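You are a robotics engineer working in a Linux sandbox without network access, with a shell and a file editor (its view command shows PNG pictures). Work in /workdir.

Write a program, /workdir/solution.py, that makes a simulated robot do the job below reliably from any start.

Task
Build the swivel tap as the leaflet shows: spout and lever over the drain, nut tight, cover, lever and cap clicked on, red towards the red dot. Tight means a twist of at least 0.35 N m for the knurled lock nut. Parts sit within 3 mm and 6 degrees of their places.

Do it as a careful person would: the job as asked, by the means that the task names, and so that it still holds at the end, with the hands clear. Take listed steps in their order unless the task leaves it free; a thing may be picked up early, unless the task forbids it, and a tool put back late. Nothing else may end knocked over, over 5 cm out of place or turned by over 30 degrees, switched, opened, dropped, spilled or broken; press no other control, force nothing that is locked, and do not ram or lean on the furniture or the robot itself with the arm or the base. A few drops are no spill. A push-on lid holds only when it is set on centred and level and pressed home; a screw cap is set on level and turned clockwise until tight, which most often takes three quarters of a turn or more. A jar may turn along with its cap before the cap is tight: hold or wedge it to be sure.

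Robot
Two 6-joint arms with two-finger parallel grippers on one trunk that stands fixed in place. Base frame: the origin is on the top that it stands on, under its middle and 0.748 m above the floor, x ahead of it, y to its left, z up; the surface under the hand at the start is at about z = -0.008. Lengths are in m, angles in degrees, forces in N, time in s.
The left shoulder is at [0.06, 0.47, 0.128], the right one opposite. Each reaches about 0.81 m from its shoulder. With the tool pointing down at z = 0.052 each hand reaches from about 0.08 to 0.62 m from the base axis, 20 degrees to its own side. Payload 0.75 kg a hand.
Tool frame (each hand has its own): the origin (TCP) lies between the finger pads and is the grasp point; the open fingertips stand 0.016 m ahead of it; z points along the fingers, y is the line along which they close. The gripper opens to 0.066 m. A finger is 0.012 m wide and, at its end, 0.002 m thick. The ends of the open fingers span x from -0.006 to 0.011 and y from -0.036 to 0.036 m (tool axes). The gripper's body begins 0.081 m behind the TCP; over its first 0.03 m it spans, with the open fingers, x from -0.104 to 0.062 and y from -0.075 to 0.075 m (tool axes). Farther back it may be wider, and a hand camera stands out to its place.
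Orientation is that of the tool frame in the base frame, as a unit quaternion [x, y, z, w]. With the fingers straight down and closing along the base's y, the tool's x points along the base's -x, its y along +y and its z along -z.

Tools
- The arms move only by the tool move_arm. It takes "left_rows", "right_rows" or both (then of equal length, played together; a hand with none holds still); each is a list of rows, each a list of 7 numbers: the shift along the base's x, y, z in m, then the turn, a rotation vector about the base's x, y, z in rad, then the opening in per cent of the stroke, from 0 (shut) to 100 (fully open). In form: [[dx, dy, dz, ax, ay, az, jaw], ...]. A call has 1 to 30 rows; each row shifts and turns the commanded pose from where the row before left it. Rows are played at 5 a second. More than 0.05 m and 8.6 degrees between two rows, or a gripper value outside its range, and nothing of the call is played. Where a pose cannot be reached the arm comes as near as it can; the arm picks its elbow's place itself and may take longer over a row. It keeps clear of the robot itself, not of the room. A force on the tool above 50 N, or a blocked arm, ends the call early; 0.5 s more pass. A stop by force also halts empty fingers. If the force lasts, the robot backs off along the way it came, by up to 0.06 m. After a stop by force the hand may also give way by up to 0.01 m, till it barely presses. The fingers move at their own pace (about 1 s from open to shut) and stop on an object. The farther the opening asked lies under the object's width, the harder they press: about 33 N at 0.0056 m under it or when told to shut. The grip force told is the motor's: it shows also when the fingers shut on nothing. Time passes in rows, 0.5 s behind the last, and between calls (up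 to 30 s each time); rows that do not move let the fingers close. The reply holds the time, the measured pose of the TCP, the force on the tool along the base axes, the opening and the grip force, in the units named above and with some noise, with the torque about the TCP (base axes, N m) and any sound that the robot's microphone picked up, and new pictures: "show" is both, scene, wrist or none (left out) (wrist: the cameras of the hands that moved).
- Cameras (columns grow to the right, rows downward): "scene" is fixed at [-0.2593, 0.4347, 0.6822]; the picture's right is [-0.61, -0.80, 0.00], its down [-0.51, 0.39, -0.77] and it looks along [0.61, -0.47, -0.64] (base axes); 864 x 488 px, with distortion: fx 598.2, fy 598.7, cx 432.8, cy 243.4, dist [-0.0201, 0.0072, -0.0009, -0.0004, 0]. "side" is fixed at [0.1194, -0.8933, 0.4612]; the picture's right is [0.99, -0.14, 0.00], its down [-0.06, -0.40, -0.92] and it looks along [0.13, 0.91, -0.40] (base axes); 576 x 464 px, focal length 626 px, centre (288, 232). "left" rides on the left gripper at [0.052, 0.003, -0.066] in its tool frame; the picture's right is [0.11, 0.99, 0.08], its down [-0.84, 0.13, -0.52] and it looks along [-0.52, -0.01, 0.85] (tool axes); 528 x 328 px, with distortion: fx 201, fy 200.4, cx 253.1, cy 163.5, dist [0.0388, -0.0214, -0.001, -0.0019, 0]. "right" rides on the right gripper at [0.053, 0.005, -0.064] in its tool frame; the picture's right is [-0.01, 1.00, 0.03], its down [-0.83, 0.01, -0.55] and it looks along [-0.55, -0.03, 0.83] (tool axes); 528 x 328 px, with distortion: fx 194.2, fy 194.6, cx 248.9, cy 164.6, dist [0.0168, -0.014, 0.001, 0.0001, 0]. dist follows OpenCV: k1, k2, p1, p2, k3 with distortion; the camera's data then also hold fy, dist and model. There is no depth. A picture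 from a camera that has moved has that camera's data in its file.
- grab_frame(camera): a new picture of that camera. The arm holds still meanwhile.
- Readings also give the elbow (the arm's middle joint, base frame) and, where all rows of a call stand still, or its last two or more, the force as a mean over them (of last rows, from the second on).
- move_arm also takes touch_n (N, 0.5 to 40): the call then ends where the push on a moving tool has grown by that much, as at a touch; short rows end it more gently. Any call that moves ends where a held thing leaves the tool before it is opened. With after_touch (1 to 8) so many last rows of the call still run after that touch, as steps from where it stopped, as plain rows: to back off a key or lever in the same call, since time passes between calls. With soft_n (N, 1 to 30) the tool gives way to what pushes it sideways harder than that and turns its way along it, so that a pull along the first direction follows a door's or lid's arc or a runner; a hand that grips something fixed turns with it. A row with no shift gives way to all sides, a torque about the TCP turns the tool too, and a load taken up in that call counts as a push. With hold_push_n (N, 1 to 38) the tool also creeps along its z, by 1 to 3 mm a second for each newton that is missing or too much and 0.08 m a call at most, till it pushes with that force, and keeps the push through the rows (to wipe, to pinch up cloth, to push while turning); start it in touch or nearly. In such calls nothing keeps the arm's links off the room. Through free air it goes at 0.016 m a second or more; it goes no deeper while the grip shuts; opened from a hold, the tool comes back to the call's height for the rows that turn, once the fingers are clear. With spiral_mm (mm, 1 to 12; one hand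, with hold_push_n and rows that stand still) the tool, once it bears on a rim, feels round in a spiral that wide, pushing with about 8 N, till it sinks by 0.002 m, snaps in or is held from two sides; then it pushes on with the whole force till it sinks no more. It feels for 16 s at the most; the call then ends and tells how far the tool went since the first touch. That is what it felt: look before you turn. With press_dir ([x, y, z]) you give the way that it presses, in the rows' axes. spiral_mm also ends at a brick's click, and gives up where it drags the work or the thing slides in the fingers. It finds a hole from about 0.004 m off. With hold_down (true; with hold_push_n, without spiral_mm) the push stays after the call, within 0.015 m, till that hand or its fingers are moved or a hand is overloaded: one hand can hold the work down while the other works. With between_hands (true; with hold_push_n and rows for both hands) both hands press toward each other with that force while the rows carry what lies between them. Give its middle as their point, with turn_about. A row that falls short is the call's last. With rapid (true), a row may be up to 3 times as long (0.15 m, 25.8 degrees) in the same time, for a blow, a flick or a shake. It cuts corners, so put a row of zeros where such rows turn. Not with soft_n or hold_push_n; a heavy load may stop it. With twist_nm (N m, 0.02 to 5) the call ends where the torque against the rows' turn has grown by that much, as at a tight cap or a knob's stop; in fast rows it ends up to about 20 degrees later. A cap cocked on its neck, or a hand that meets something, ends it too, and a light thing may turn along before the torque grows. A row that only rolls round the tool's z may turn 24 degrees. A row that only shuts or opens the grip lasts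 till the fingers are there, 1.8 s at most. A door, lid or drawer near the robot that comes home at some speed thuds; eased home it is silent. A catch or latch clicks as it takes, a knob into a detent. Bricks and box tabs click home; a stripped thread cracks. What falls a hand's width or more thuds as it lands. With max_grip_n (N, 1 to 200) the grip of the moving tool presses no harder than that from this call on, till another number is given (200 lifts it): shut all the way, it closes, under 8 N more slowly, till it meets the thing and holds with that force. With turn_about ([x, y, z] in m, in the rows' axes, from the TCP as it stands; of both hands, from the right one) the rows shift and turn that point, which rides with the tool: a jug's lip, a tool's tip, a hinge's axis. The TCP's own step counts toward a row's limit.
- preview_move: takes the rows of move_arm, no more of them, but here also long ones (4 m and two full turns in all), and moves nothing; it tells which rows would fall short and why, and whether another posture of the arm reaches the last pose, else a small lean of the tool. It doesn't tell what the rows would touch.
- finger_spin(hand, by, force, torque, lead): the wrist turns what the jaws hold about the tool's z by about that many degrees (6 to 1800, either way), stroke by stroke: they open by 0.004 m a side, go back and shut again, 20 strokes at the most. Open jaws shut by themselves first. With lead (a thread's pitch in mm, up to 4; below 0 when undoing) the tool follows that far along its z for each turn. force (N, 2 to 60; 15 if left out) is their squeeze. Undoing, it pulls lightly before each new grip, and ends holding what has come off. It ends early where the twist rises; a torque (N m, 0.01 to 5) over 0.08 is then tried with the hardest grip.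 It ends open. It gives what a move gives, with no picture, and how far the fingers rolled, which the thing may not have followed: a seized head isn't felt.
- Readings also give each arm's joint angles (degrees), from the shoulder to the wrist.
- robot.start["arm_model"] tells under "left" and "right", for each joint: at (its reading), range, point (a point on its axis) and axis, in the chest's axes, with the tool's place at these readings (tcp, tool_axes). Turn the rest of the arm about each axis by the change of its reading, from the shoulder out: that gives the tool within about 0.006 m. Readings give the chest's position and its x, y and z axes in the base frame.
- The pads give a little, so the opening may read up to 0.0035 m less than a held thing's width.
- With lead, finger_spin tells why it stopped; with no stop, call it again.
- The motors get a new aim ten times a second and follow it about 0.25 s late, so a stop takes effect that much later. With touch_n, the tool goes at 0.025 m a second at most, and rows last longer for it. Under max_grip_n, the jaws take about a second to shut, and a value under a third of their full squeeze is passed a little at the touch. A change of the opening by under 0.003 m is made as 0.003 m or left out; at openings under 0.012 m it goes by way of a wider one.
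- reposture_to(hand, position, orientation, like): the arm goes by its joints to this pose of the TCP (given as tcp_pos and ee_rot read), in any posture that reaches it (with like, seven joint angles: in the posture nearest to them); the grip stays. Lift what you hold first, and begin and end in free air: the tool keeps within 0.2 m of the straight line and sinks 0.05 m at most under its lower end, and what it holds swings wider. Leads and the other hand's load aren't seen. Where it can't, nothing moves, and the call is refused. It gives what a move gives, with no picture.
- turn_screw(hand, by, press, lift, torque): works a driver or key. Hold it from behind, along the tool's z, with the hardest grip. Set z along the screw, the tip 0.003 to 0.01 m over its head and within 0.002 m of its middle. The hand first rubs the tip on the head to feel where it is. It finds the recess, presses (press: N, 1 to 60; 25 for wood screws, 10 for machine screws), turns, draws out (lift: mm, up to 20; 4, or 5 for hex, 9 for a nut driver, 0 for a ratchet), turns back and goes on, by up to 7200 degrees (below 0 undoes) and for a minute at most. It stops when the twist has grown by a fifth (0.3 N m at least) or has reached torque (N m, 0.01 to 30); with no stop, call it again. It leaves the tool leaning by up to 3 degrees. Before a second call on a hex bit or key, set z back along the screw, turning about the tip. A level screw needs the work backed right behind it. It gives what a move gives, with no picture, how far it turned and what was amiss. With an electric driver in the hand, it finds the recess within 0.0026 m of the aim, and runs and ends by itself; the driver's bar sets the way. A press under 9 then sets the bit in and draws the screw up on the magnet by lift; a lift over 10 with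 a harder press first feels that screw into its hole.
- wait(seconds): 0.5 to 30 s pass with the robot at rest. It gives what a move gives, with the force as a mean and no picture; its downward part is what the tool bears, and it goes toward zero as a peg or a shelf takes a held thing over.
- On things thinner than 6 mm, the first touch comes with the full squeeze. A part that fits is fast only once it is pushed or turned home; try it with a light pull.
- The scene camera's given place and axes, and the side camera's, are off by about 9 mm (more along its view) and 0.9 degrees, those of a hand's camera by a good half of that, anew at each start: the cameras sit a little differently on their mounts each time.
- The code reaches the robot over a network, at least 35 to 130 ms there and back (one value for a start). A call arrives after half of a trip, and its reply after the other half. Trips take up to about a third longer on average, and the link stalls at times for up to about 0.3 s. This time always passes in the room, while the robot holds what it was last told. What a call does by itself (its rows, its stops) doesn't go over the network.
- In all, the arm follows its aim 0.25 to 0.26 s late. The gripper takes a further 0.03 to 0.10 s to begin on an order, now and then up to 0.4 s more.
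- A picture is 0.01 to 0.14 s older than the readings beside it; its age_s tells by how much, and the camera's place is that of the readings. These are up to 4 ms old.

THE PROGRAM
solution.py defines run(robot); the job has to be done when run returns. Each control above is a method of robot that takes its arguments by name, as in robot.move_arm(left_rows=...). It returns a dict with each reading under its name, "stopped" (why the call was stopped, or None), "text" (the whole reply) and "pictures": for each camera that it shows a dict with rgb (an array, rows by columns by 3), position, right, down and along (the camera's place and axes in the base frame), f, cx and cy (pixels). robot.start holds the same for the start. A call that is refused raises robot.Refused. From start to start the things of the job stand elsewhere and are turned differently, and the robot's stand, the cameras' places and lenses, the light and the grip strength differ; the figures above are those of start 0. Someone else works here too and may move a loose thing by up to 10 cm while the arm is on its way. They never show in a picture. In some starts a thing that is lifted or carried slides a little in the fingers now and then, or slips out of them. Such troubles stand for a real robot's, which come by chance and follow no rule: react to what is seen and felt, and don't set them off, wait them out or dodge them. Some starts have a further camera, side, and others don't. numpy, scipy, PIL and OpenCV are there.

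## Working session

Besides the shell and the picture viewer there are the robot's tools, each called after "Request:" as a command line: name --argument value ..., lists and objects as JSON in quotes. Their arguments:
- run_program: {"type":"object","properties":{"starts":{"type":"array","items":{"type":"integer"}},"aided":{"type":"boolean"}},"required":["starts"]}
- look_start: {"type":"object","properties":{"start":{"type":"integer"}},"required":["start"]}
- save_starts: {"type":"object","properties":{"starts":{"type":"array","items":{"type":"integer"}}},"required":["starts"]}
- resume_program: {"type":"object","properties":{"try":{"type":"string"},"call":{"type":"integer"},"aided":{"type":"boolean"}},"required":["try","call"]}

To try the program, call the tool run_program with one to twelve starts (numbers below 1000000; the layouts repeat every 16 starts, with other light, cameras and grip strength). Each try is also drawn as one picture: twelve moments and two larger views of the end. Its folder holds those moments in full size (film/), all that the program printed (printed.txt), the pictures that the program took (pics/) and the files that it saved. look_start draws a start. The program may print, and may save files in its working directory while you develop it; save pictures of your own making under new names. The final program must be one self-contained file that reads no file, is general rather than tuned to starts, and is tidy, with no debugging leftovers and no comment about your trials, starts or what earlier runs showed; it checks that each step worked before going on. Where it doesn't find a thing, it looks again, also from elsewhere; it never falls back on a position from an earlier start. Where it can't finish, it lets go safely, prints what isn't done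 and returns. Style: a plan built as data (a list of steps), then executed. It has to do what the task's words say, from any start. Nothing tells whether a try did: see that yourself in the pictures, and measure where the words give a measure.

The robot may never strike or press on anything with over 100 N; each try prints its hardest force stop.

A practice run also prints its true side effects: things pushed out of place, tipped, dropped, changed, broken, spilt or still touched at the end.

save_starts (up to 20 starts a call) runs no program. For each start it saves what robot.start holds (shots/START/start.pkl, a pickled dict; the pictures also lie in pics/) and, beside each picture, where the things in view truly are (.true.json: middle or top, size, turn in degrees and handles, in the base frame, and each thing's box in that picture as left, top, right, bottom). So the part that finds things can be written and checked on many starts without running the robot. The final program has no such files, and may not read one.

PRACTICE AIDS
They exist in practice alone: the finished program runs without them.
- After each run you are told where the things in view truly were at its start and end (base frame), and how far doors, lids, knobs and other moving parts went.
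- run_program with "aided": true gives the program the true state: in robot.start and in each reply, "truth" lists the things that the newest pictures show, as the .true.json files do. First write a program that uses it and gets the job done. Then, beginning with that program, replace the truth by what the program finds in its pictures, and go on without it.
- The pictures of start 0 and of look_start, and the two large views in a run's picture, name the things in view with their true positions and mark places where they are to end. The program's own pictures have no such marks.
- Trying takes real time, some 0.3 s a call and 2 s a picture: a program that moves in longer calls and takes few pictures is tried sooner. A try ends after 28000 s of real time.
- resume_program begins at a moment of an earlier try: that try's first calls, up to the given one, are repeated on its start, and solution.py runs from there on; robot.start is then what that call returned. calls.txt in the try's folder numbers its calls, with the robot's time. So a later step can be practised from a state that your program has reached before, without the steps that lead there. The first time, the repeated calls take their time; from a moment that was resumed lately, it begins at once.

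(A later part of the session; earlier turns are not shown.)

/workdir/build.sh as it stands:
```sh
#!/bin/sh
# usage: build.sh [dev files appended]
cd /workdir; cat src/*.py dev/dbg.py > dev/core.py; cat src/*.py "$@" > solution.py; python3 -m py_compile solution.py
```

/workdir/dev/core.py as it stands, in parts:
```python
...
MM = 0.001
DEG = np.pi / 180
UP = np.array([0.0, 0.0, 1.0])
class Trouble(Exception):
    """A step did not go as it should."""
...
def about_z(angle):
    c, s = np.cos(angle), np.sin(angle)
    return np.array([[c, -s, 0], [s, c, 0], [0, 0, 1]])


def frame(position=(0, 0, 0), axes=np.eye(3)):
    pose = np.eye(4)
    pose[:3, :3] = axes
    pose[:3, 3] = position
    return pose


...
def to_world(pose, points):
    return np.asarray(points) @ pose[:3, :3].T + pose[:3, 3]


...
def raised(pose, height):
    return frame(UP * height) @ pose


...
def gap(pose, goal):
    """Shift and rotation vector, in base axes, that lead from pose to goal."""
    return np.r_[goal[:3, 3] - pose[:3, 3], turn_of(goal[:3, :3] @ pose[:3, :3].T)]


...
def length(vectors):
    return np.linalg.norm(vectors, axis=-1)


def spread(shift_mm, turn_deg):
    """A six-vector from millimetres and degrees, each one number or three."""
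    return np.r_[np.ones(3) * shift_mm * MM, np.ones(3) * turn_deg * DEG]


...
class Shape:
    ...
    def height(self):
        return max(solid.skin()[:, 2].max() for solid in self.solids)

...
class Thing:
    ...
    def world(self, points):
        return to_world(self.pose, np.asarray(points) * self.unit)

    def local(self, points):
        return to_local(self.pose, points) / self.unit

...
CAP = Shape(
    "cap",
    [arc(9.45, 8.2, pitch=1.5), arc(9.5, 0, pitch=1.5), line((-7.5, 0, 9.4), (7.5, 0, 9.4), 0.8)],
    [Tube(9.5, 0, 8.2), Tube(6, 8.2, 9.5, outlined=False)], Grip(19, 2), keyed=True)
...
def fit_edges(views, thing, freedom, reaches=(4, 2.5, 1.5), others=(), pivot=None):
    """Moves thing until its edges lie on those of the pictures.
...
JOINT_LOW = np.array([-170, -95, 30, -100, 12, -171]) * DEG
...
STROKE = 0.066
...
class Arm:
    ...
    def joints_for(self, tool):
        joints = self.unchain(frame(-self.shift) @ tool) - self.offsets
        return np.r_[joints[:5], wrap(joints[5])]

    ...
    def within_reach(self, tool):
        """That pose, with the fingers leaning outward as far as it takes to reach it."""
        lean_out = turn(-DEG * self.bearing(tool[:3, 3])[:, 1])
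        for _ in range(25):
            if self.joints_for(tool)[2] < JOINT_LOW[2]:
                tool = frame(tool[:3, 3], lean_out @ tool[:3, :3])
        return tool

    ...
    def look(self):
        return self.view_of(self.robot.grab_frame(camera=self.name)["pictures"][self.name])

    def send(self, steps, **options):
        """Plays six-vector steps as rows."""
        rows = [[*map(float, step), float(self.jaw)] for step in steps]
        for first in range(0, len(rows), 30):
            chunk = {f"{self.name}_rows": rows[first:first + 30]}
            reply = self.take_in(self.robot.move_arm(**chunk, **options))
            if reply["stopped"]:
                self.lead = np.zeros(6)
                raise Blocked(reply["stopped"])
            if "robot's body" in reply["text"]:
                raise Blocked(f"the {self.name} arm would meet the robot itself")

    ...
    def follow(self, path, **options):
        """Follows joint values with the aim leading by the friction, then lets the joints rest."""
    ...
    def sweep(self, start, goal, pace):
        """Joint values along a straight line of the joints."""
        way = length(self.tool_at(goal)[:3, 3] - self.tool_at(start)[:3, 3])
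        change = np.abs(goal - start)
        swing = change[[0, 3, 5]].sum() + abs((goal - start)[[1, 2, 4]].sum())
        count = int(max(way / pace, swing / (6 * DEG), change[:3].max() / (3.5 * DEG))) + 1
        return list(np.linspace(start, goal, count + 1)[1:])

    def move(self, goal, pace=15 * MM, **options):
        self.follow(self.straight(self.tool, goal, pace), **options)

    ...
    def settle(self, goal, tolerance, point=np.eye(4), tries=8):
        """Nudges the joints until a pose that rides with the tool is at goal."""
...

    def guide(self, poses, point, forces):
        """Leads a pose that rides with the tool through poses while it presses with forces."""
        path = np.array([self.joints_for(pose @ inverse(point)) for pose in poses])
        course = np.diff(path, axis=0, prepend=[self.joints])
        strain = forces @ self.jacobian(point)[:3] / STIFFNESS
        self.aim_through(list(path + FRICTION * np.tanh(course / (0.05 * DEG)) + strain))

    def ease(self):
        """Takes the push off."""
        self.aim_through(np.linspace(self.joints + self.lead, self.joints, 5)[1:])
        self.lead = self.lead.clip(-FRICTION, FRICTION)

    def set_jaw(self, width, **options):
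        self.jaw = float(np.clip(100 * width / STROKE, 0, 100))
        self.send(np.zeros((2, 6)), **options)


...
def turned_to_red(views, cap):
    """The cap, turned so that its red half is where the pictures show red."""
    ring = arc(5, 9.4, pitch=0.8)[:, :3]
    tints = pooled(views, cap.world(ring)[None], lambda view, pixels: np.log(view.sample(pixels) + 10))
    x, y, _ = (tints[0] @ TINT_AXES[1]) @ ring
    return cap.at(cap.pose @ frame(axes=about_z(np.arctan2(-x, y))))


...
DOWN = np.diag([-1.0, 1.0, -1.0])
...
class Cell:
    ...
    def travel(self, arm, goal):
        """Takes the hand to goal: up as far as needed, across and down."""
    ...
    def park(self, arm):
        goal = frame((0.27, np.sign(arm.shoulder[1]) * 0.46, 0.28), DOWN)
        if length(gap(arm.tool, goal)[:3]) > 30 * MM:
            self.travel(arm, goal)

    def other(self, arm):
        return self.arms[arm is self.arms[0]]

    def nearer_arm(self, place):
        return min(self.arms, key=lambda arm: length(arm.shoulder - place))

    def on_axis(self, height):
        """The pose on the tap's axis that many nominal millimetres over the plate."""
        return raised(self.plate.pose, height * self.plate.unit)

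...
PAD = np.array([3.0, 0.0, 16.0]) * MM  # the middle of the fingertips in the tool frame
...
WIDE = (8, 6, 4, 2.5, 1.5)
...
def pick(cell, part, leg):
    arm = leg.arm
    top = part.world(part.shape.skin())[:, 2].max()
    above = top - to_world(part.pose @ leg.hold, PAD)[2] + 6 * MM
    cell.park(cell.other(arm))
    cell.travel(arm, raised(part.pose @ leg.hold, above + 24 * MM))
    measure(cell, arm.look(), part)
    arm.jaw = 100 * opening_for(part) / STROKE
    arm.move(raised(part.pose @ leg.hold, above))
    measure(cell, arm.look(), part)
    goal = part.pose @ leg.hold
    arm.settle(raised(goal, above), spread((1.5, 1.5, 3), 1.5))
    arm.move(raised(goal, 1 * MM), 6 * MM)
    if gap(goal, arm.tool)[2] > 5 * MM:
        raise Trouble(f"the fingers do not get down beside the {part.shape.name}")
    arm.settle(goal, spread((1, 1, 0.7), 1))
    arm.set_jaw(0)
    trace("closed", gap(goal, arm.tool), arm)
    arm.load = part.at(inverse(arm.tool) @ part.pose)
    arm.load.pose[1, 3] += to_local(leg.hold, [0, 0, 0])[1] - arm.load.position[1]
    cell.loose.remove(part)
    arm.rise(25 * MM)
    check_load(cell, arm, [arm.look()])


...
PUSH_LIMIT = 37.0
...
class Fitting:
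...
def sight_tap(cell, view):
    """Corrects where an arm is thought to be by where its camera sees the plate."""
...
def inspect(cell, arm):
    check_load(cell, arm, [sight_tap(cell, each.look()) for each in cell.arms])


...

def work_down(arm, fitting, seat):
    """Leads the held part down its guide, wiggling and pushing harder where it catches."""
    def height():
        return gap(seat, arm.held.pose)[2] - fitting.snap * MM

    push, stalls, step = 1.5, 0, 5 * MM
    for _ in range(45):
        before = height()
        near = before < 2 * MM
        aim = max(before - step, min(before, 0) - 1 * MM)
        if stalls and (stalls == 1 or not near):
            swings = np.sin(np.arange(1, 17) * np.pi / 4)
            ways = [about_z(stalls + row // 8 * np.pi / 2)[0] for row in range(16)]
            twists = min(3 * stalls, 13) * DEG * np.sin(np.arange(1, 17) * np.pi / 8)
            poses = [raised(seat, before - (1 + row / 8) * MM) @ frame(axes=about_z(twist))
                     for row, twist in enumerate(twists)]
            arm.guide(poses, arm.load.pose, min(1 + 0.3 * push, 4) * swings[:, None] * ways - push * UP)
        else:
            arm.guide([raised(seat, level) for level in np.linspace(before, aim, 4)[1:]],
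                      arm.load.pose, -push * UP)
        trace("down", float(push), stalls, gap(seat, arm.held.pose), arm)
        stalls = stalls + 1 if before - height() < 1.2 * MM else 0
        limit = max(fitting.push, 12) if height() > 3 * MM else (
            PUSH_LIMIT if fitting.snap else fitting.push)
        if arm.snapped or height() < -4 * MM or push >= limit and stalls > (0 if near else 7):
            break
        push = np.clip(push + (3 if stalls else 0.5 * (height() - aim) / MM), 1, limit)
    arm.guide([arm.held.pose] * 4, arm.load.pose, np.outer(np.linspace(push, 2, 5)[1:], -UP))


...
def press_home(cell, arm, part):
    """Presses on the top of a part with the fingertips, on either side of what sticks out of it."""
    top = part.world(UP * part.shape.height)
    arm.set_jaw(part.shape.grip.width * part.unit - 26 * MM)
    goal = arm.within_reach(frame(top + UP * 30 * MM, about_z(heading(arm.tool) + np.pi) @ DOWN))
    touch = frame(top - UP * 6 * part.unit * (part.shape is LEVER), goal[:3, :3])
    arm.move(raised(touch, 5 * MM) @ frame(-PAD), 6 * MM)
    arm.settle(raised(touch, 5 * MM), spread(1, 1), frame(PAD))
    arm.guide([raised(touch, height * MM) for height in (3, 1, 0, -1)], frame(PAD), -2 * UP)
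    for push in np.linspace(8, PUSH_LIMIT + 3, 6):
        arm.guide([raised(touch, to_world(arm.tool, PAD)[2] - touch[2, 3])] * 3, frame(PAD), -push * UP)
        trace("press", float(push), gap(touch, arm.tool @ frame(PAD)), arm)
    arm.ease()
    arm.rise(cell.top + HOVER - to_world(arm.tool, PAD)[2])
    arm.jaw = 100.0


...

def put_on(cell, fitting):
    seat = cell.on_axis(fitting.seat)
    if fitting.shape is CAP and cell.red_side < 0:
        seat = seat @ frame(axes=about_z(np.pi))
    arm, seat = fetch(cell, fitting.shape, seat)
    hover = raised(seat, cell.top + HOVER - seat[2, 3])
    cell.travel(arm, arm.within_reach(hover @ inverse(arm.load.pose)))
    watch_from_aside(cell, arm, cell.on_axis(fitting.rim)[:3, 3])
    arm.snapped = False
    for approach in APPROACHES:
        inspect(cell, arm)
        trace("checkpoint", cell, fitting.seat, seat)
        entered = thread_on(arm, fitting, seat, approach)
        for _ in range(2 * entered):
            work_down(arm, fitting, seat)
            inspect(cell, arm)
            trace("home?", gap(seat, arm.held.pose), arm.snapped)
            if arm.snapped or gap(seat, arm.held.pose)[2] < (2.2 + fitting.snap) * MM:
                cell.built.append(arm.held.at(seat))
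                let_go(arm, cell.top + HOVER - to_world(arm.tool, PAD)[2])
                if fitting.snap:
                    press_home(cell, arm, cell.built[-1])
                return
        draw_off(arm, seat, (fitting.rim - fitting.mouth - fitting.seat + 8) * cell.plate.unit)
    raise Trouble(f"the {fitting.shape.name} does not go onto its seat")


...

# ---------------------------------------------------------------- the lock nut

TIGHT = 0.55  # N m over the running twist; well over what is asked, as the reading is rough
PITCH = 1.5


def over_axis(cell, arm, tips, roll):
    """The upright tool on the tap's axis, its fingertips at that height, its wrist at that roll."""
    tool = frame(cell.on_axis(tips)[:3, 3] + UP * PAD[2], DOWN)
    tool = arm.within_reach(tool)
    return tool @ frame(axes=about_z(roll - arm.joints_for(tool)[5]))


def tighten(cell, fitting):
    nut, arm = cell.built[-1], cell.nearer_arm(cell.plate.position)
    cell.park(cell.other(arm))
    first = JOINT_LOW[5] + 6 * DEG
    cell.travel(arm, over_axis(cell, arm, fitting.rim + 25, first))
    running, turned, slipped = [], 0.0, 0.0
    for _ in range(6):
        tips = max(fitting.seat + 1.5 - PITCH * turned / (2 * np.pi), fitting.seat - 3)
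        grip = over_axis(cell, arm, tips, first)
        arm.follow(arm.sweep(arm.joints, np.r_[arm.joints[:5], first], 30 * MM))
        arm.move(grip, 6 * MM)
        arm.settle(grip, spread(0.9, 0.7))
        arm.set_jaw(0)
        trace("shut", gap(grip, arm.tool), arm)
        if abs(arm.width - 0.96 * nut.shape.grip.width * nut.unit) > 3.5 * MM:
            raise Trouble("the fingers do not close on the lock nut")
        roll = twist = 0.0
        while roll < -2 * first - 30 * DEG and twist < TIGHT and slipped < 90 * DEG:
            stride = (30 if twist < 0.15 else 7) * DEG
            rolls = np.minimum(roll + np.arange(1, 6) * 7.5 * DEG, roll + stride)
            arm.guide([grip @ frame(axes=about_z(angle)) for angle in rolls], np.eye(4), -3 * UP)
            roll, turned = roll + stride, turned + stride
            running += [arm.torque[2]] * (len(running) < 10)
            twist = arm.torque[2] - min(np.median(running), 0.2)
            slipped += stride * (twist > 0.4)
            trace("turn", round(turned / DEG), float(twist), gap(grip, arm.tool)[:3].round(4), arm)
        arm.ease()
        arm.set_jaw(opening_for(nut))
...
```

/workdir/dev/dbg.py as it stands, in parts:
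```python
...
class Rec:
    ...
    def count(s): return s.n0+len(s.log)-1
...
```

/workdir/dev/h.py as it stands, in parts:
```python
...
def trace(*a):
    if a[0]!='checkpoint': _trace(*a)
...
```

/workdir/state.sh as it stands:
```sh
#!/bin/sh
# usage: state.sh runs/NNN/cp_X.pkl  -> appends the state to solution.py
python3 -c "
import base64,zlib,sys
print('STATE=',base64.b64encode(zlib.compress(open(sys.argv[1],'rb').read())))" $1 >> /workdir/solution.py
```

```bash
cd /workdir && cat > dev/ed.py <<'E'
def sub(f,a,b,n=1):
    import glob
    f=glob.glob(f'/workdir/src/{f}*')[0] if '/' not in f else '/workdir/'+f
    s=open(f).read(); assert s.count(a)>=1,(f,a); open(f,'w').write(s.replace(a,b) if n==0 else s.replace(a,b,n))
def cut(f,a,b,new):
    import glob
    f=glob.glob(f'/workdir/src/{f}*')[0]; s=open(f).read(); i=s.index(a); j=s.index(b,i+1) if b else len(s)
    open(f,'w').write(s[:i]+new+s[j:])
E
cd dev; python3 - <<'E'
from ed import *
cut('80','# ---------------------------------------------------------------- the lock nut',None,'''# ---------------------------------------------------------------- the lock nut

TIGHT = 0.45  # N m; over what is asked, as the reading is rough
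PITCH = 1.5
TIGHT_SEAT = 96.6
WOUND_BACK = JOINT_LOW[5] + 8 * DEG


def over_nut(arm, nut, tips):
    """The upright tool on the nut's axis, its wrist wound back, its fingertips at that height."""
    tool = arm.within_reach(frame(nut.world(UP * tips) + UP * PAD[2], DOWN))
    axes = tool[:3, :3] @ about_z(WOUND_BACK - arm.joints_for(tool)[5])
    return frame(nut.world(UP * tips), axes) @ frame(-PAD)


def sight_nut(cell, arm, nut):
    """Looks from above how far down the nut is, and takes its axis for that of the tap."""
    cell.travel(arm, over_nut(arm, nut, 42))
    view = sight_tap(cell, arm.look())
    others = [thing for thing in cell.things if thing is not nut]
    fit = fit_edges([view], nut, spread((2, 2, 3), 0), WIDE, others)
    trace("nut", nut, fit, float(cell.plate.local(fit.thing.position)[2]))
    if fit.share < 0.4:
        raise Trouble("the lock nut is not seen on its thread")
    seen = fit.thing.position - nut.position
    arm.shift = arm.shift - seen * [1, 1, 0]
    nut.pose = raised(nut.pose, seen[2])


def stroke(arm, nut, angles):
    """Grips the nut and turns it through these angles. Tells whether the twist rose to tight."""
    grip = over_nut(arm, nut, 2)
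    arm.follow(arm.sweep(arm.joints, np.r_[arm.joints[:5], WOUND_BACK], 30 * MM))
    arm.move(grip, 6 * MM)
    arm.settle(grip, spread(0.9, 0.7))
    arm.set_jaw(0)
    trace("shut", gap(grip, arm.tool), arm)
    if abs(arm.width - 0.98 * nut.shape.grip.width * nut.unit) > 3.5 * MM:
        raise Trouble("the fingers do not close on the lock nut")
    tight = False
    try:
        arm.guide([raised(grip @ frame(PAD, about_z(angle)), -PITCH * nut.unit * angle / (2 * np.pi))
                   for angle in angles], frame(PAD), -2 * UP, twist_nm=TIGHT)
    except Blocked as stop:
        tight = "twist" in str(stop) or "torque" in str(stop)
    turned = arm.joints[5] - WOUND_BACK
    trace("turn", round(turned / DEG), tight, arm.torque, gap(grip @ frame(PAD), arm.tool @ frame(PAD))[:3].round(4), arm)
    sunk = min(PITCH * turned / (2 * np.pi), 2) * nut.unit
    nut.pose = raised(nut.pose, -sunk)
    arm.ease()
    arm.set_jaw(STROKE)
    return tight


def tighten(cell, fitting):
    """Turns the nut down until it is tight at two grips in a row and is seen to be down."""
    nut, arm = cell.built[-1], cell.nearer_arm(cell.plate.position)
    cell.park(cell.other(arm))
    sight_nut(cell, arm, nut)
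    for _ in range(8):
        if (stroke(arm, nut, np.arange(1, 31) * 8 * DEG)
                and stroke(arm, nut, np.arange(1, 21) * 1.5 * DEG)):
            sight_nut(cell, arm, nut)
            return
    raise Trouble("the lock nut does not get tight")


''')
sub('40','def guide(self, poses, point, forces):','def guide(self, poses, point, forces, **options):')
sub('40','(0.05 * DEG)) + strain))','(0.05 * DEG)) + strain), **options)')
sub('80','''    if gap(goal, arm.tool)[2] > 5 * MM:
        raise Trouble(f"the fingers do not get down beside the {part.shape.name}")
    arm.settle(goal, spread((1, 1, 0.7), 1))
''','''    arm.settle(goal, spread((1, 1, 0.7), 1))
    if gap(goal, arm.tool)[2] > 4.5 * MM:
        raise Trouble(f"the fingers do not get down beside the {part.shape.name}")
''')
E
cd ..; echo "LAST=6" > dev/last6.py; ./build.sh dev/dbg.py dev/h.py dev/last6.py; ./state.sh runs/034_start5/cp_277.pkl
```

```text
(no output)
```

Request:
resume_program --try "034_start5" --call 277 --aided true

```text
start 5: the program ran to its end; ended at 744 s after 66 calls; force stops 0; side effects: none; picture: runs/035_start5/film.png
truly, at the start (base frame, m): slide ring middle [0.152, 0.122, -0.005], turned 60.0 degrees; chrome spout middle [0.262, 0.389, 0.011], turned -34.0 degrees; slide ring middle [0.383, 0.17, -0.005], turned 20.0 degrees; tap cartridge middle [0.379, -0.092, 0.02], turned 33.0 degrees; knurled lock nut middle [0.261, -0.361, -0.001], turned 80.0 degrees; dome cover middle [0.225, -0.127, 0.003], turned -137.0 degrees; tap lever middle [0.35, -0.177, 0.005], turned 75.0 degrees; index cap middle [0.517, -0.189, -0.004], turned -154.0 degrees; leaflet middle [0.64, 0.067, 0.12], turned -89.0 degrees
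truly, at the end (base frame, m): slide ring middle [0.366, 0.019, 0.084], turned 63.0 degrees; chrome spout middle [0.316, 0.017, 0.06], turned -88.0 degrees; slide ring middle [0.367, 0.019, 0.038], turned 22.0 degrees; tap cartridge middle [0.365, 0.019, 0.098], turned -89.0 degrees; knurled lock nut middle [0.367, 0.019, 0.098], turned 109.0 degrees; dome cover middle [0.225, -0.127, 0.003], turned -137.0 degrees; tap lever middle [0.35, -0.177, 0.005], turned 75.0 degrees; index cap middle [0.517, -0.189, -0.004], turned -154.0 degrees; plumbing toolbox lid middle [0.622, 0.501, 0.148], turned to -0.0 degrees (shut 0.0, open 105.0); plumbing toolbox middle [0.623, 0.501, 0.049], turned -100.0 degrees
truly, parts that move: plumbing toolbox lid turns from 0 (shut) to 105 (open) degrees: -0 at the start, -0 to -0 on the way, -0 at the end
calls 342 t 128
   TRUE ring z36.4, spout z41.7 a-1 t2, cartridge z74.6 a-2, ring z84.1 t2, nut z96.9
```

```bash
cd /workdir; cut -c1-330 $(ls -d runs/*|tail -1)/log.txt
```

```text
checkpoint 277 5
[282] tap left plate [-1.2 1.8 -2.7 | -0.0 -0.0 -0.0] 0.93/138 lean 0.0 
[282] nut lock nut [0.4 -0.9 0.6 | 0.0 0.0 -0.0] 0.73/113 lean 0.0 true-est [-0. -2. -0.] yaw 0 tilt 0 101
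[290] shut [-0.3 1.5 1.1 | 0.3 0.2 0.2] l w43.2 g33 F[-2.  3. -0.]
[291] turn 239 False [-0.23 -0.33  0.14] [-0.0004  0.0005 -0.0003] l w43.2 g33 F[ 3. -4.  2.]
[300] shut [0.1 0.4 -0.9 | 0.2 0.0 0.0] l w42.6 g33 F[ 3. -3.  0.]
[301] turn 240 False [-0.37 -0.37  0.11] [ 0.0002  0.0013 -0.0018] l w42.6 g33 F[ 4. -7.  1.]
[307] shut [0.1 0.2 0.4 | 0.1 -0.2 0.0] l w42.9 g33 F[-1.  2. -0.]
[308] turn 240 False [0.31 0.24 0.11] [ 0.0005  0.0012 -0.001 ] l w42.9 g32 F[ 7. -9.  5.]
[317] shut [0.2 -0.3 0.6 | -0.2 -0.0 0.0] l w43.2 g33 F[ 4. -6.  0.]
[318] turn 239 False [0.09 0.05 0.42] [ 0.001   0.0022 -0.0005] l w43.2 g33 F[  7. -11.   3.]
[328] shut [0.2 -0.5 0.4 | 0.0 -0.2 0.2] l w42.9 g33 F[ 5. -6.  0.]
   [329]>> stopped in row 5 (left hand): the torque grew by the amount asked; the commanded pose is now the measured one
[329] turn 27 True [-0.05  0.08 -0.46] [-0.0003 -0.0016  0.0004] l w42.6 g32 F[ 5. -7.  2.]
[334] shut [-0.6 2.5 -0.6 | 0.7 0.5 0.2] l w42.2 g32 F[-3.  5.  0.]
   [335]>> stopped in row 3 (left hand): the torque grew by the amount asked; the commanded pose is now the measured one
[335] turn 1 True [-0.17  0.13 -0.4 ] [-0.0005  0.0026 -0.0006] l w42.2 g33 F[0. 0. 3.]
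[339] tap left plate [-0.3 1.1 -0.3 | -0.0 -0.0 -0.0] 0.96/135 lean 0.0 
[339] nut lock nut [0.2 -1.2 1.0 | -0.0 0.0 -0.0] 0.77/113 lean 0.0 true-est [-0. -1. -1.] yaw -0 tilt 0 98.1
DONE tighten the lock nut 339 122
   TRUE ring z36.4, spout z41.7 a-1 t2, cartridge z74.6 a-2, ring z84.1 t2, nut z96.9
calls 342 t 128
   TRUE ring z36.4, spout z41.7 a-1 t2, cartridge z74.6 a-2, ring z84.1 t2, nut z96.9
```

```bash
cd /workdir/dev; python3 - <<'E'
from ed import *
cut('80','def stroke(',None,'''def grip_nut(arm, nut):
    """Closes the fingers on the nut. Gives the pose of the fingertips."""
    grip = over_nut(arm, nut, 2)
    arm.follow(arm.sweep(arm.joints, np.r_[arm.joints[:5], WOUND_BACK], 30 * MM))
    arm.move(grip, 6 * MM)
    arm.settle(grip, spread(0.9, 0.7))
    arm.set_jaw(0)
    trace("shut", gap(grip, arm.tool), arm)
    if abs(arm.width - 0.98 * nut.shape.grip.width * nut.unit) > 3.5 * MM:
        raise Trouble("the fingers do not close on the lock nut")
    return grip @ frame(PAD)


def run_down(arm, nut):
    """Turns the nut by one stroke of the wrist. Tells whether the twist rose to tight."""
    tips, angles, tight = grip_nut(arm, nut), np.arange(1, 31) * 8 * DEG, False
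    lead = PITCH * nut.unit / (2 * np.pi)
    try:
        arm.guide([raised(tips @ frame(axes=about_z(angle)), -lead * angle) for angle in angles],
                  frame(PAD), -2 * UP, twist_nm=TIGHT)
    except Blocked as stop:
        tight = "torque grew" in str(stop)
    trace("turn", round((arm.joints[5] - WOUND_BACK) / DEG), tight, arm.torque, gap(tips, arm.tool @ frame(PAD))[:3].round(4), arm)
    nut.pose = raised(nut.pose, -lead * (arm.joints[5] - WOUND_BACK))
    arm.ease()
    arm.set_jaw(STROKE)
    return tight


def last_twist(arm, nut):
    """Twists the nut in small steps, as the wrist springs back a little after a stop."""
    tips = grip_nut(arm, nut)
    for angle in np.arange(2, 15, 2) * DEG:
        arm.guide([tips @ frame(axes=about_z(angle))] * 2, frame(PAD), -2 * UP)
        trace("twist", arm.torque, gap(tips, arm.tool @ frame(PAD)), arm)
        if arm.torque[2] > TIGHT + 0.15:
            break
    arm.ease()
    arm.set_jaw(STROKE)


def tighten(cell, fitting):
    """Turns the nut until it is tight and is seen to be down."""
    nut, arm = cell.built[-1], cell.nearer_arm(cell.plate.position)
    cell.park(cell.other(arm))
    sight_nut(cell, arm, nut)
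    if not any(run_down(arm, nut) for _ in range(8)):
        raise Trouble("the lock nut does not get tight")
    last_twist(arm, nut)
    sight_nut(cell, arm, nut)


''')
E
cd ..; ./build.sh dev/dbg.py dev/h.py dev/last6.py; ./state.sh runs/034_start5/cp_277.pkl
```

```text
(no output)
```

Request:
resume_program --try "034_start5" --call 277 --aided true

```text
start 5: the program ran to its end; ended at 613 s after 15 calls; force stops 0; side effects: mx nut is still touched; picture: runs/036_start5/film.png
truly, at the start (base frame, m): slide ring middle [0.152, 0.122, -0.005], turned 60.0 degrees; chrome spout middle [0.262, 0.389, 0.011], turned -34.0 degrees; slide ring middle [0.383, 0.17, -0.005], turned 20.0 degrees; tap cartridge middle [0.379, -0.092, 0.02], turned 33.0 degrees; knurled lock nut middle [0.261, -0.361, -0.001], turned 80.0 degrees; dome cover middle [0.225, -0.127, 0.003], turned -137.0 degrees; tap lever middle [0.35, -0.177, 0.005], turned 75.0 degrees; index cap middle [0.517, -0.189, -0.004], turned -154.0 degrees; leaflet middle [0.64, 0.067, 0.12], turned -89.0 degrees
truly, at the end (base frame, m): slide ring middle [0.366, 0.019, 0.084], turned 63.0 degrees; chrome spout middle [0.316, 0.017, 0.06], turned -88.0 degrees; slide ring middle [0.367, 0.019, 0.038], turned 22.0 degrees; tap cartridge middle [0.365, 0.019, 0.098], turned -88.0 degrees; knurled lock nut middle [0.367, 0.019, 0.102], turned -9.0 degrees; dome cover middle [0.225, -0.127, 0.003], turned -137.0 degrees; tap lever middle [0.35, -0.177, 0.005], turned 75.0 degrees; index cap middle [0.517, -0.189, -0.004], turned -154.0 degrees; leaflet middle [0.64, 0.067, 0.12], turned -89.0 degrees
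truly, parts that move: plumbing toolbox lid turns from 0 (shut) to 105 (open) degrees: -0 at the start, -0 to -0 on the way, -0 at the end
ution.py", line 755, in send
    reply = self.take_in(self.robot.move_arm(**chunk, **options))
                         ~~~~~~~~~~~~~~~~~~~^^^^^^^^^^^^^^^^^^^^
  File "solution.py", line 1814, in f
    r=getattr(s._r,n)(**k); s.log.append((n,k,r))
           ~~~~~~~~~~~~^^
Refused: row 1 steps farther than a row can; nothing moved

calls 290 t 21
   TRUE ring z36.4, spout z41.7 a-1 t2, cartridge z74.6 a-1, ring z84.1 t2, nut z101.1
```

```bash
cd /workdir; cut -c1-230 $(ls -d runs/*|tail -1)/log.txt | tail -18; sed -n '/== spout/,/DONE/p' runs/034_start1/log.txt | cut -c1-150
```

```text
checkpoint 277 5
[282] tap left plate [-1.3 1.9 -2.9 | -0.0 -0.0 -0.0] 0.93/137 lean 0.0 
[282] nut lock nut [0.5 -0.8 0.7 | 0.0 0.0 -0.0] 0.75/114 lean 0.0 true-est [-0. -2. -0.] yaw 0 tilt 0 101
[290] shut [-0.2 1.9 0.6 | 0.3 0.2 0.0] l w43.2 g33 F[-4.  6.  1.]
ution.py", line 755, in send
    reply = self.take_in(self.robot.move_arm(**chunk, **options))
                         ~~~~~~~~~~~~~~~~~~~^^^^^^^^^^^^^^^^^^^^
  File "solution.py", line 1814, in f
    r=getattr(s._r,n)(**k); s.log.append((n,k,r))
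           ~~~~~~~~~~~~^^
Refused: row 1 steps farther than a row can; nothing moved

calls 290 t 21
   TRUE ring z36.4, spout z41.7 a-1 t2, cartridge z74.6 a-1, ring z84.1 t2, nut z101.1
[107] == spout left 10.8 True -40
[111] measure spout [-1.2 -1.6 -0.8 | 0.0 -0.0 -0.7] 0.73/142 lean 0.0 true-est [-0.  3.  2.] yaw 2 tilt 0
[113] measure spout [0.2 -0.6 0.0 | 0.0 -0.0 0.5] 0.57/152 lean 0.1 true-est [-1.  2.  1.] yaw 1 tilt 0
[123] closed [-0.2 -0.1 1.0 | 0.1 0.1 -0.1] l w32.9 g33 F[-4.  6. -1.]
[125]   own spout [-0.6 -1.1 -0.5 | 0.1 -0.0 -0.0] 0.59/126 lean 2.1 true-est [1. 3. 1.] yaw 1 tilt 2
[125]   firm spout [-0.7 -1.1 -0.5 | 0.1 -0.0 -0.1] 0.59/124 lean 2.1 true-est [1. 3. 1.] yaw 1 tilt 2
[125] load spout [-0.7 -1.1 -0.5 | 0.1 -0.0 -0.1] 0.59/124 lean 2.1 true-est [1. 3. 1.] yaw 1 tilt 2 l w32.9 g33 F[-1.  0. -8.]
[127] posts 15 0.258
[130] tap left plate [0.0 0.0 0.0 | 0.0 0.0 0.0] 0.00/0 lean 0.0 
[131] tap right plate [0.7 -0.8 -0.6 | -0.0 -0.0 0.0] 0.95/290 lean 0.0 
[131]   own spout [-1.0 0.4 0.3 | -0.0 -0.1 0.1] 0.61/123 lean 1.7 true-est [-3.  1.  0.] yaw 1 tilt 1
[131] load spout [-2.1 1.1 0.6 | -0.2 -0.1 0.3] 0.63/251 lean 1.6 true-est [-2.  1. -0.] yaw 1 tilt 1 l w32.9 g33 F[-1.  4. -6.]
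[137] over [-2.4 1.6 5.2 | -6.2 -4.8 -0.2] l w32.9 g33 F[ 1. -3. -5.]
[138] touch [-2.3 2.0 2.0 | -6.7 -5.1 -0.1] l w32.9 g33 F[ 1. -1. -2.]
[139] slid [0.4 -2.0 -1.2 | -6.5 -5.0 -0.3] l w32.9 g33 F[-4.  8. -5.]
[140] level [0.2 -1.9 -5.8 | -0.6 0.1 -0.7] l w32.9 g33 F[-3.  8. -6.]
[141] in [0.2 1.9 -7.0 | -0.2 0.2 0.4] l w32.9 g33 F[ 1. -3. -2.]
[142] down 1.5 0 [0.1 1.8 50.4 | -0.3 0.2 0.4] l w32.9 g32 F[ 0. -2. -2.]
[143] down 2.13 0 [0.7 2.0 48.6 | -0.5 -0.1 0.4] l w32.9 g33 F[-1. -1.  2.]
[144] down 3.72 0 [0.6 2.1 48.6 | -0.4 -0.1 0.4] l w32.9 g33 F[-0. -0.  3.]
[145] down 6.72 1 [-0.7 1.9 40.4 | 0.5 0.3 -0.3] l w32.9 g33 F[ 3.  2. -4.]
[146] down 5.14 0 [-0.6 1.5 34.8 | -0.0 0.3 -0.1] l w32.9 g33 F[ 2. -2. -1.]
[147] down 4.81 0 [-0.1 1.8 28.4 | 0.1 0.1 0.1] l w32.9 g33 F[ 3. -4. -0.]
[148] down 4.1 0 [-0.2 1.4 25.1 | -0.4 -0.0 -0.2] l w32.9 g33 F[ 2. -2. -0.]
[149] down 4.97 0 [-0.1 1.7 18.8 | 0.3 0.1 -0.1] l w32.9 g33 F[ 2. -2. -0.]
[150] down 4.32 0 [0.4 1.4 14.1 | -0.1 0.0 -0.0] l w32.9 g33 F[ 3. -3. -1.]
[151] down 4.45 0 [0.4 1.2 13.5 | -0.3 -0.4 0.1] l w32.9 g33 F[ 1. -4.  5.]
[152] down 7.45 1 [0.2 1.7 6.7 | 0.3 0.1 -0.4] l w32.9 g33 F[ 3.  0. -4.]
[153] down 6.59 0 [0.4 1.5 -1.2 | 0.0 0.1 -0.0] l w32.9 g33 F[ 2. -4. -1.]
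[154] down 5 0 [0.6 1.1 -1.6 | 0.0 -0.3 -0.0] l w32.9 g33 F[ 1. -4.  3.]
[156] tap left plate [0.3 0.5 -0.9 | -0.0 0.0 0.0] 0.67/12 lean 0.0 
[157] tap right plate [0.0 -0.2 0.0 | -0.0 -0.0 -0.0] 0.93/230 lean 0.0 
[157]   own spout [-1.8 -0.0 0.4 | 0.0 0.0 -0.0] 0.45/74 lean 0.3 true-est [-0.  0. -2.] yaw 0 tilt 2
[157]   firm spout [-0.1 0.7 -0.4 | -0.0 -0.1 0.0] 0.58/139 lean 0.4 true-est [-2. -0. -1.] yaw -0 tilt 2
[157] load spout [-0.1 0.7 -0.4 | -0.0 -0.1 0.0] 0.58/139 lean 0.4 true-est [-2. -0. -1.] yaw -0 tilt 2 l w32.9 g33 F[ 2. -4. -5.]
[157] home? [0.1 1.9 -2.2 | -0.0 -0.4 -0.0] False
DONE slide the spout on, over the drain 159 309
```

```bash
cd /workdir/dev; python3 - <<'E'
from ed import *
sub('80','np.arange(1, 31) * 8 * DEG','np.arange(1, 30) * 7.8 * DEG')
sub('80','''        tight = "torque grew" in str(stop)
''','''        tight = "torque grew" in str(stop)
        if not tight:
            raise
''')
sub('80','TIGHT = 0.45  # N m; over what is asked, as the reading is rough','''TIGHT = 0.39  # N m over the running twist
LAST_TWIST = 0.62  # N m as the wrist reads it, its own friction included''')
sub('80','TIGHT + 0.15','LAST_TWIST')
sub('80','''    last_twist(arm, nut)
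    sight_nut(cell, arm, nut)
''','''    last_twist(arm, nut)
    by_turns = nut.position
    sight_nut(cell, arm, nut)
    if cell.plate.local((by_turns + nut.position) / 2)[2] > TIGHT_SEAT + 2.6:
        raise Trouble("the lock nut binds short of its seat")
    nut.pose = cell.on_axis(TIGHT_SEAT)
''')
sub('40','''        rows = [[*map(float, step), float(self.jaw)] for step in steps]
''','''        rows = []
        for step in steps:
            pieces = int(max(length(step[:3]) / (49 * MM), length(step[3:]) / (8.5 * DEG))) + 1
            rows += [[*map(float, step / pieces), float(self.jaw)]] * pieces
''')
sub('80','''            work_down(arm, fitting, seat)
            inspect(cell, arm)
''','''            with suppress(Blocked):
                work_down(arm, fitting, seat)
            if not arm.snapped:
                inspect(cell, arm)
''')
sub('80','''                    press_home(cell, arm, cell.built[-1])
                return
''','''                    press_home(cell, arm, cell.built[-1])
                return check_seat(cell, arm, cell.built[-1])
''')
sub('80','''def put_on(''','''def check_seat(cell, arm, part):
    views = [sight_tap(cell, each.look()) for each in (arm, cell.other(arm))]
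    others = [arm.fingers, *(thing for thing in cell.things if thing is not part)]
    fit = fit_edges(views, part, spread((1, 1, 3), (0, 0, 5 * part.shape.keyed)), WIDE, others)
    trace("SEAT", part, fit)
    if part.shape is CAP:
        fit = fit_edges(views[:1], part, spread((1, 1, 1), (0, 0, 5 * part.shape.keyed)), WIDE, others)
        trace("SEAT1", part, fit, gap(part.pose, turned_to_red(views[:1], fit.thing).pose))


def put_on(''')
sub('80','''    for push in np.linspace(8, PUSH_LIMIT + 3, 6):
        arm.guide([raised(touch, to_world(arm.tool, PAD)[2] - touch[2, 3])] * 3, frame(PAD), -push * UP)
        trace("press", float(push), gap(touch, arm.tool @ frame(PAD)), arm)
''','''    with suppress(Blocked):
        for push in np.linspace(8, PUSH_LIMIT + 3, 6):
            here = raised(touch, to_world(arm.tool, PAD)[2] - touch[2, 3])
            arm.guide([here] * 3, frame(PAD), -push * UP)
            trace("press", float(push), gap(touch, arm.tool @ frame(PAD)), arm)
''')
E
cd ..; ./build.sh dev/dbg.py dev/h.py
```

```text
(no output)
```

Request:
run_program --starts '[6,7,8,9,11,12,13,15]' --aided true

```text
start 6: the program ran to its end; ended at 1196 s after 622 calls; force stops 0; side effects: none; picture: runs/037_start6/film.png
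truly, at the start (base frame, m): slide ring middle [0.241, 0.352, -0.004], turned 91.0 degrees; chrome spout middle [0.396, 0.451, 0.012], turned 89.0 degrees; slide ring middle [0.43, 0.321, -0.004], turned -74.0 degrees; tap cartridge middle [0.162, -0.094, 0.023], turned 114.0 degrees; knurled lock nut middle [0.229, -0.284, 0.0], turned 61.0 degrees; dome cover middle [0.439, -0.255, 0.005], turned -103.0 degrees; tap lever middle [0.32, 0.238, 0.006], turned -31.0 degrees; index cap middle [0.333, 0.006, -0.003], turned -8.0 degrees
truly, at the end (base frame, m): slide ring middle [0.374, 0.125, 0.042], turned -159.0 degrees; chrome spout middle [0.321, 0.119, 0.066], turned -84.0 degrees; slide ring middle [0.374, 0.125, 0.09], turned -121.0 degrees; tap cartridge middle [0.373, 0.125, 0.106], turned -86.0 degrees; dome cover middle [0.374, 0.125, 0.107], turned -115.0 degrees; tap lever middle [0.343, 0.121, 0.136], turned -84.0 degrees; index cap middle [0.374, 0.125, 0.15], turned -84.0 degrees; plumbing toolbox lid middle [0.608, 0.622, 0.173], turned to -0.0 degrees (shut 0.0, open 105.0); plumbing toolbox middle [0.609, 0.622, 0.059], turned -82.0 degrees
truly, parts that move: plumbing toolbox lid turns from 0 (shut) to 105 (open) degrees: -0 at the start, -0 to -0 on the way, -0 at the end
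TROUBLE 175 stopped in row 14 (left hand): the held thing left the tool; the commanded pose is now the
calls 621 t 1174
   TRUE ring z36.7, spout z42.6 a0 t1, cartridge z74.2 a-2, ring z84.1, cover z93.0, lever z119.6 a0, cap z143.3 a0

start 7: the program ran to its end; ended at 1148 s after 583 calls; force stops 0; side effects: none; picture: runs/037_start7/film.png
truly, at the start (base frame, m): slide ring middle [0.397, 0.024, -0.004], turned -178.0 degrees; chrome spout middle [0.278, 0.315, 0.012], turned -13.0 degrees; slide ring middle [0.039, 0.285, -0.004], turned -24.0 degrees; tap cartridge middle [0.293, -0.056, 0.021], turned -111.0 degrees; knurled lock nut middle [0.273, -0.177, -0.001], turned -94.0 degrees; dome cover middle [0.352, -0.368, 0.004], turned 136.0 degrees; tap lever middle [0.363, -0.132, 0.006], turned -110.0 degrees; index cap middle [0.098, -0.213, -0.003], turned -48.0 degrees; leaflet middle [0.588, -0.016, 0.119], turned -98.0 degrees; plumbing toolbox lid middle [0.578, 0.479, 0.154], turned to -0.0 degrees (shut 0.0, open 105.0)
truly, at the end (base frame, m): 
truly, parts that move: plumbing toolbox lid turns from 0 (shut) to 105 (open) degrees: -0 at the start, -0 to -0 on the way, -0 at the end
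calls 582 t 1107
   TRUE ring z37.4, spout z44.6 a2 t1, cartridge z75.2 a0, ring z84.4 t1, cover z93.6, nut z97.7, lever z121.2 a0, cap z143.7 a1

start 8: the program ran to its end; ended at 1321 s after 695 calls; force stops 0; side effects: none; picture: runs/037_start8/film.png
truly, at the start (base frame, m): slide ring middle [0.168, 0.203, 0.001], turned 48.0 degrees; chrome spout middle [0.35, 0.187, 0.018], turned 42.0 degrees; slide ring middle [0.236, 0.333, 0.001], turned 125.0 degrees; tap cartridge middle [0.099, -0.147, 0.028], turned -100.0 degrees; knurled lock nut middle [0.375, -0.078, 0.004], turned 160.0 degrees; dome cover middle [0.149, -0.326, 0.009], turned -149.0 degrees; tap lever middle [0.193, -0.163, 0.011], turned -175.0 degrees; index cap middle [0.266, -0.069, 0.002], turned 180.0 degrees; plumbing toolbox lid middle [0.55, 0.468, 0.162], turned to -0.0 degrees (shut 0.0, open 105.0); leaflet middle [0.572, -0.008, 0.127], turned -92.0 degrees; plumbing toolbox middle [0.551, 0.468, 0.058], turned -105.0 degrees
truly, at the end (base frame, m): slide ring middle [0.281, 0.036, 0.099], turned 47.0 degrees; chrome spout middle [0.225, 0.038, 0.073], turned -92.0 degrees; slide ring middle [0.282, 0.036, 0.048], turned -42.0 degrees; tap cartridge middle [0.279, 0.036, 0.115], turned -90.0 degrees; knurled lock nut middle [0.281, 0.036, 0.115], turned -140.0 degrees; dome cover middle [0.281, 0.036, 0.116], turned 60.0 degrees; tap lever middle [0.248, 0.037, 0.146], turned -91.0 degrees; index cap middle [0.281, 0.036, 0.161], turned -92.0 degrees; plumbing toolbox lid middle [0.55, 0.468, 0.162], turned to -0.0 degrees (shut 0.0, open 105.0); plumbing toolbox middle [0.551, 0.468, 0.058], turned -105.0 degrees; duct tape middle [0.596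, -0.429, 0.019], turned -102.0 degrees
truly, parts that move: plumbing toolbox lid turns from 0 (shut) to 105 (open) degrees: -0 at the start, -0 to -0 on the way, -0 at the end
TROUBLE 286 the cartridge does not go onto its seat
calls 694 t 1281
   TRUE ring z36.3, spout z42.9 a-0 t1, cartridge z73.5 a2, ring z84.0, cover z92.5, nut z96.4, lever z120.2 a1, cap z143.1 a-0

start 9: the program ran to its end; ended at 1179 s after 648 calls; force stops 0; side effects: none; picture: runs/037_start9/film.png
truly, at the start (base frame, m): slide ring middle [0.092, 0.206, -0.001], turned -88.0 degrees; chrome spout middle [0.435, 0.197, 0.014], turned 131.0 degrees; slide ring middle [0.306, 0.462, -0.001], turned -20.0 degrees; tap cartridge middle [0.142, -0.206, 0.024], turned 15.0 degrees; knurled lock nut middle [0.352, -0.087, 0.002], turned -102.0 degrees; dome cover middle [0.111, 0.073, 0.007], turned 96.0 degrees; tap lever middle [0.282, -0.087, 0.008], turned -22.0 degrees; index cap middle [0.215, -0.22, -0.001], turned -92.0 degrees; duct tape middle [0.543, -0.482, 0.019], turned -66.0 degrees
truly, at the end (base frame, m): slide ring middle [0.349, 0.046, 0.092], turned 121.0 degrees; chrome spout middle [0.298, 0.06, 0.067], turned -105.0 degrees; slide ring middle [0.35, 0.046, 0.043], turned 148.0 degrees; tap cartridge middle [0.348, 0.046, 0.107], turned -103.0 degrees; dome cover middle [0.35, 0.046, 0.108], turned -174.0 degrees; tap lever middle [0.319, 0.054, 0.137], turned -105.0 degrees; index cap middle [0.35, 0.046, 0.151], turned -105.0 degrees; duct tape middle [0.543, -0.482, 0.019], turned -66.0 degrees
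truly, parts that move: plumbing toolbox lid turns from 0 (shut) to 105 (open) degrees: -0 at the start, -0 to -0 on the way, -0 at the end
TROUBLE 466 stopped in row 6 (left hand): the held thing left the tool; the commanded pose is now the 
TROUBLE 481 the lever is not where it was seen
calls 647 t 1190
   TRUE ring z37.6, spout z44.6 a-1 t1, cartridge z75.6 a1, ring z85.6, cover z94.6, lever z121.6 a-1, cap z144.5 a-1

start 11: the program ran to its end; ended at 1131 s after 584 calls; force stops 0; side effects: none; picture: runs/037_start11/film.png
truly, at the start (base frame, m): slide ring middle [0.106, 0.237, 0.002], turned 85.0 degrees; chrome spout middle [0.268, 0.306, 0.018], turned -50.0 degrees; slide ring middle [0.222, 0.413, 0.002], turned 78.0 degrees; tap cartridge middle [0.058, 0.135, 0.028], turned 100.0 degrees; knurled lock nut middle [0.162, -0.266, 0.006], turned -105.0 degrees; dome cover middle [0.255, -0.064, 0.011], turned -164.0 degrees; tap lever middle [0.345, -0.216, 0.012], turned 174.0 degrees; index cap middle [0.164, -0.159, 0.003], turned -108.0 degrees; leaflet middle [0.578, 0.094, 0.14], turned -76.0 degrees; plumbing toolbox lid middle [0.516, 0.58, 0.17], turned to -0.0 degrees (shut 0.0, open 105.0); plumbing toolbox middle [0.517, 0.58, 0.062], turned -77.0 degrees
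truly, at the end (base frame, m): slide ring middle [0.306, 0.112, 0.096], turned -94.0 degrees; chrome spout middle [0.253, 0.104, 0.071], turned -82.0 degrees; slide ring middle [0.307, 0.112, 0.047], turned 162.0 degrees; tap cartridge middle [0.305, 0.111, 0.112], turned -80.0 degrees; knurled lock nut middle [0.307, 0.111, 0.112], turned -105.0 degrees; dome cover middle [0.307, 0.111, 0.112], turned -155.0 degrees; tap lever middle [0.276, 0.107, 0.142], turned -81.0 degrees; index cap middle [0.307, 0.112, 0.156], turned -84.0 degrees; plumbing toolbox lid middle [0.516, 0.58, 0.17], turned to -0.0 degrees (shut 0.0, open 105.0); plumbing toolbox middle [0.517, 0.58, 0.062], turned -77.0 degrees
truly, parts that move: plumbing toolbox lid turns from 0 (shut) to 105 (open) degrees: -0 at the start, -0 to -0 on the way, -0 at the end
TROUBLE 66 the slide ring is not where it was seen
calls 583 t 1091
   TRUE ring z37.0, spout z44.0 a-1 t1, cartridge z74.7 a1, ring z85.7, cover z93.6, nut z98.6, lever z121.4 a0, cap z144.2 a-3

start 12: the program ran to its end; ended at 1065 s after 541 calls; force stops 0; side effects: none; picture: runs/037_start12/film.png
truly, at the start (base frame, m): slide ring middle [0.267, 0.108, -0.004], turned 57.0 degrees; chrome spout middle [0.36, -0.169, 0.011], turned 56.0 degrees; slide ring middle [0.294, 0.255, -0.004], turned -155.0 degrees; tap cartridge middle [0.186, -0.303, 0.021], turned 160.0 degrees; knurled lock nut middle [0.069, -0.249, -0.001], turned -77.0 degrees; dome cover middle [0.244, -0.416, 0.004], turned -96.0 degrees; tap lever middle [0.378, 0.169, 0.006], turned 164.0 degrees; index cap middle [0.032, -0.303, -0.003], turned -99.0 degrees; leaflet middle [0.583, -0.048, 0.124], turned -102.0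 degrees; plumbing toolbox lid middle [0.728, 0.361, 0.157], turned to -0.0 degrees (shut 0.0, open 105.0)
truly, at the end (base frame, m): slide ring middle [0.328, -0.028, 0.039], turned 118.0 degrees; chrome spout middle [0.279, -0.016, 0.061], turned -103.0 degrees; slide ring middle [0.328, -0.027, 0.084], turned -74.0 degrees; tap cartridge middle [0.326, -0.027, 0.099], turned -104.0 degrees; knurled lock nut middle [0.328, -0.028, 0.1], turned 58.0 degrees; dome cover middle [0.328, -0.028, 0.1], turned 85.0 degrees; tap lever middle [0.299, -0.021, 0.128], turned -104.0 degrees; index cap middle [0.328, -0.028, 0.141], turned -104.0 degrees; duct tape middle [0.439, -0.624, 0.018], turned -87.0 degrees
truly, parts that move: plumbing toolbox lid turns from 0 (shut) to 105 (open) degrees: -0 at the start, -0 to -0 on the way, -0 at the end
calls 540 t 1042
   TRUE ring z37.1, spout z43.4 a1 t1, cartridge z75.1 a0, ring z84.6 t1, cover z93.0, nut z97.2, lever z120.4 a0, cap z143.7 a0

start 13: the program ran to its end; ended at 1064 s after 535 calls; force stops 0; side effects: none; picture: runs/037_start13/film.png
truly, at the start (base frame, m): slide ring middle [0.18, 0.024, -0.004], turned 6.0 degrees; chrome spout middle [0.338, 0.231, 0.012], turned 177.0 degrees; slide ring middle [0.17, 0.187, -0.004], turned -39.0 degrees; tap cartridge middle [0.206, -0.499, 0.022], turned -99.0 degrees; knurled lock nut middle [0.441, -0.067, 0.0], turned -15.0 degrees; dome cover middle [0.022, -0.266, 0.004], turned -49.0 degrees; tap lever middle [0.342, -0.256, 0.006], turned -160.0 degrees; index cap middle [0.187, -0.294, -0.003], turned 104.0 degrees; leaflet middle [0.6, -0.111, 0.123], turned -96.0 degrees; plumbing toolbox lid middle [0.576, 0.373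, 0.148], turned to -0.0 degrees (shut 0.0, open 105.0); plumbing toolbox middle [0.577, 0.373, 0.05], turned -107.0 degrees
truly, at the end (base frame, m): slide ring middle [0.324, -0.092, 0.041], turned 94.0 degrees; chrome spout middle [0.271, -0.091, 0.064], turned -91.0 degrees; slide ring middle [0.325, -0.092, 0.088], turned -136.0 degrees; tap cartridge middle [0.322, -0.092, 0.103], turned -92.0 degrees; knurled lock nut middle [0.324, -0.092, 0.104], turned 51.0 degrees; dome cover middle [0.324, -0.092, 0.104], turned 129.0 degrees; tap lever middle [0.293, -0.091, 0.133], turned -93.0 degrees; index cap middle [0.324, -0.092, 0.147], turned -92.0 degrees; plumbing toolbox lid middle [0.576, 0.373, 0.148], turned to -0.0 degrees (shut 0.0, open 105.0); plumbing toolbox middle [0.577, 0.373, 0.05], turned -107.0 degrees; duct tape middle [0.592, -0.598, 0.015], turned 137.0 degrees
truly, parts that move: plumbing toolbox lid turns from 0 (shut) to 105 (open) degrees: -0 at the start, -0 to -0 on the way, -0 at the end
calls 534 t 1025
   TRUE ring z36.9, spout z42.9 a1 t1, cartridge z74.4 a-0, ring z84.6 t1, cover z92.7, nut z96.8, lever z120.1 a-1, cap z143.5 a-0

start 15: the program ran to its end; ended at 1094 s after 563 calls; force stops 0; side effects: none; picture: runs/037_start15/film.png
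truly, at the start (base frame, m): slide ring middle [0.34, 0.222, -0.004], turned 51.0 degrees; chrome spout middle [0.433, -0.168, 0.013], turned -64.0 degrees; slide ring middle [0.096, 0.203, -0.004], turned -16.0 degrees; tap cartridge middle [0.374, -0.08, 0.024], turned -133.0 degrees; knurled lock nut middle [0.302, -0.302, 0.0], turned 36.0 degrees; dome cover middle [0.235, -0.191, 0.005], turned 170.0 degrees; tap lever middle [0.291, 0.392, 0.007], turned -19.0 degrees; index cap middle [0.031, -0.157, -0.003], turned 87.0 degrees; plumbing toolbox lid middle [0.491, 0.578, 0.162], turned to -0.0 degrees (shut 0.0, open 105.0); leaflet middle [0.567, 0.141, 0.125], turned -80.0 degrees
truly, at the end (base frame, m): slide ring middle [0.292, 0.068, 0.044], turned 137.0 degrees; chrome spout middle [0.236, 0.058, 0.068], turned -80.0 degrees; slide ring middle [0.292, 0.068, 0.094], turned 23.0 degrees; tap cartridge middle [0.29, 0.067, 0.111], turned -85.0 degrees; knurled lock nut middle [0.292, 0.068, 0.111], turned -70.0 degrees; dome cover middle [0.292, 0.068, 0.112], turned 71.0 degrees; tap lever middle [0.259, 0.064, 0.143], turned -84.0 degrees; index cap middle [0.291, 0.067, 0.157], turned -80.0 degrees; plumbing toolbox lid middle [0.491, 0.578, 0.162], turned to -0.0 degrees (shut 0.0, open 105.0); plumbing toolbox middle [0.492, 0.578, 0.055], turned -79.0 degrees
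truly, parts that move: plumbing toolbox lid turns from 0 (shut) to 105 (open) degrees: -0 at the start, -0 to -0 on the way, -0 at the end
calls 562 t 1034
   TRUE ring z35.6, spout z43.2 a1 t1, cartridge z73.5 a-4, ring z84.0 t1, cover z92.5, nut z96.3, lever z120.0 a-3, cap z142.7 a1
```

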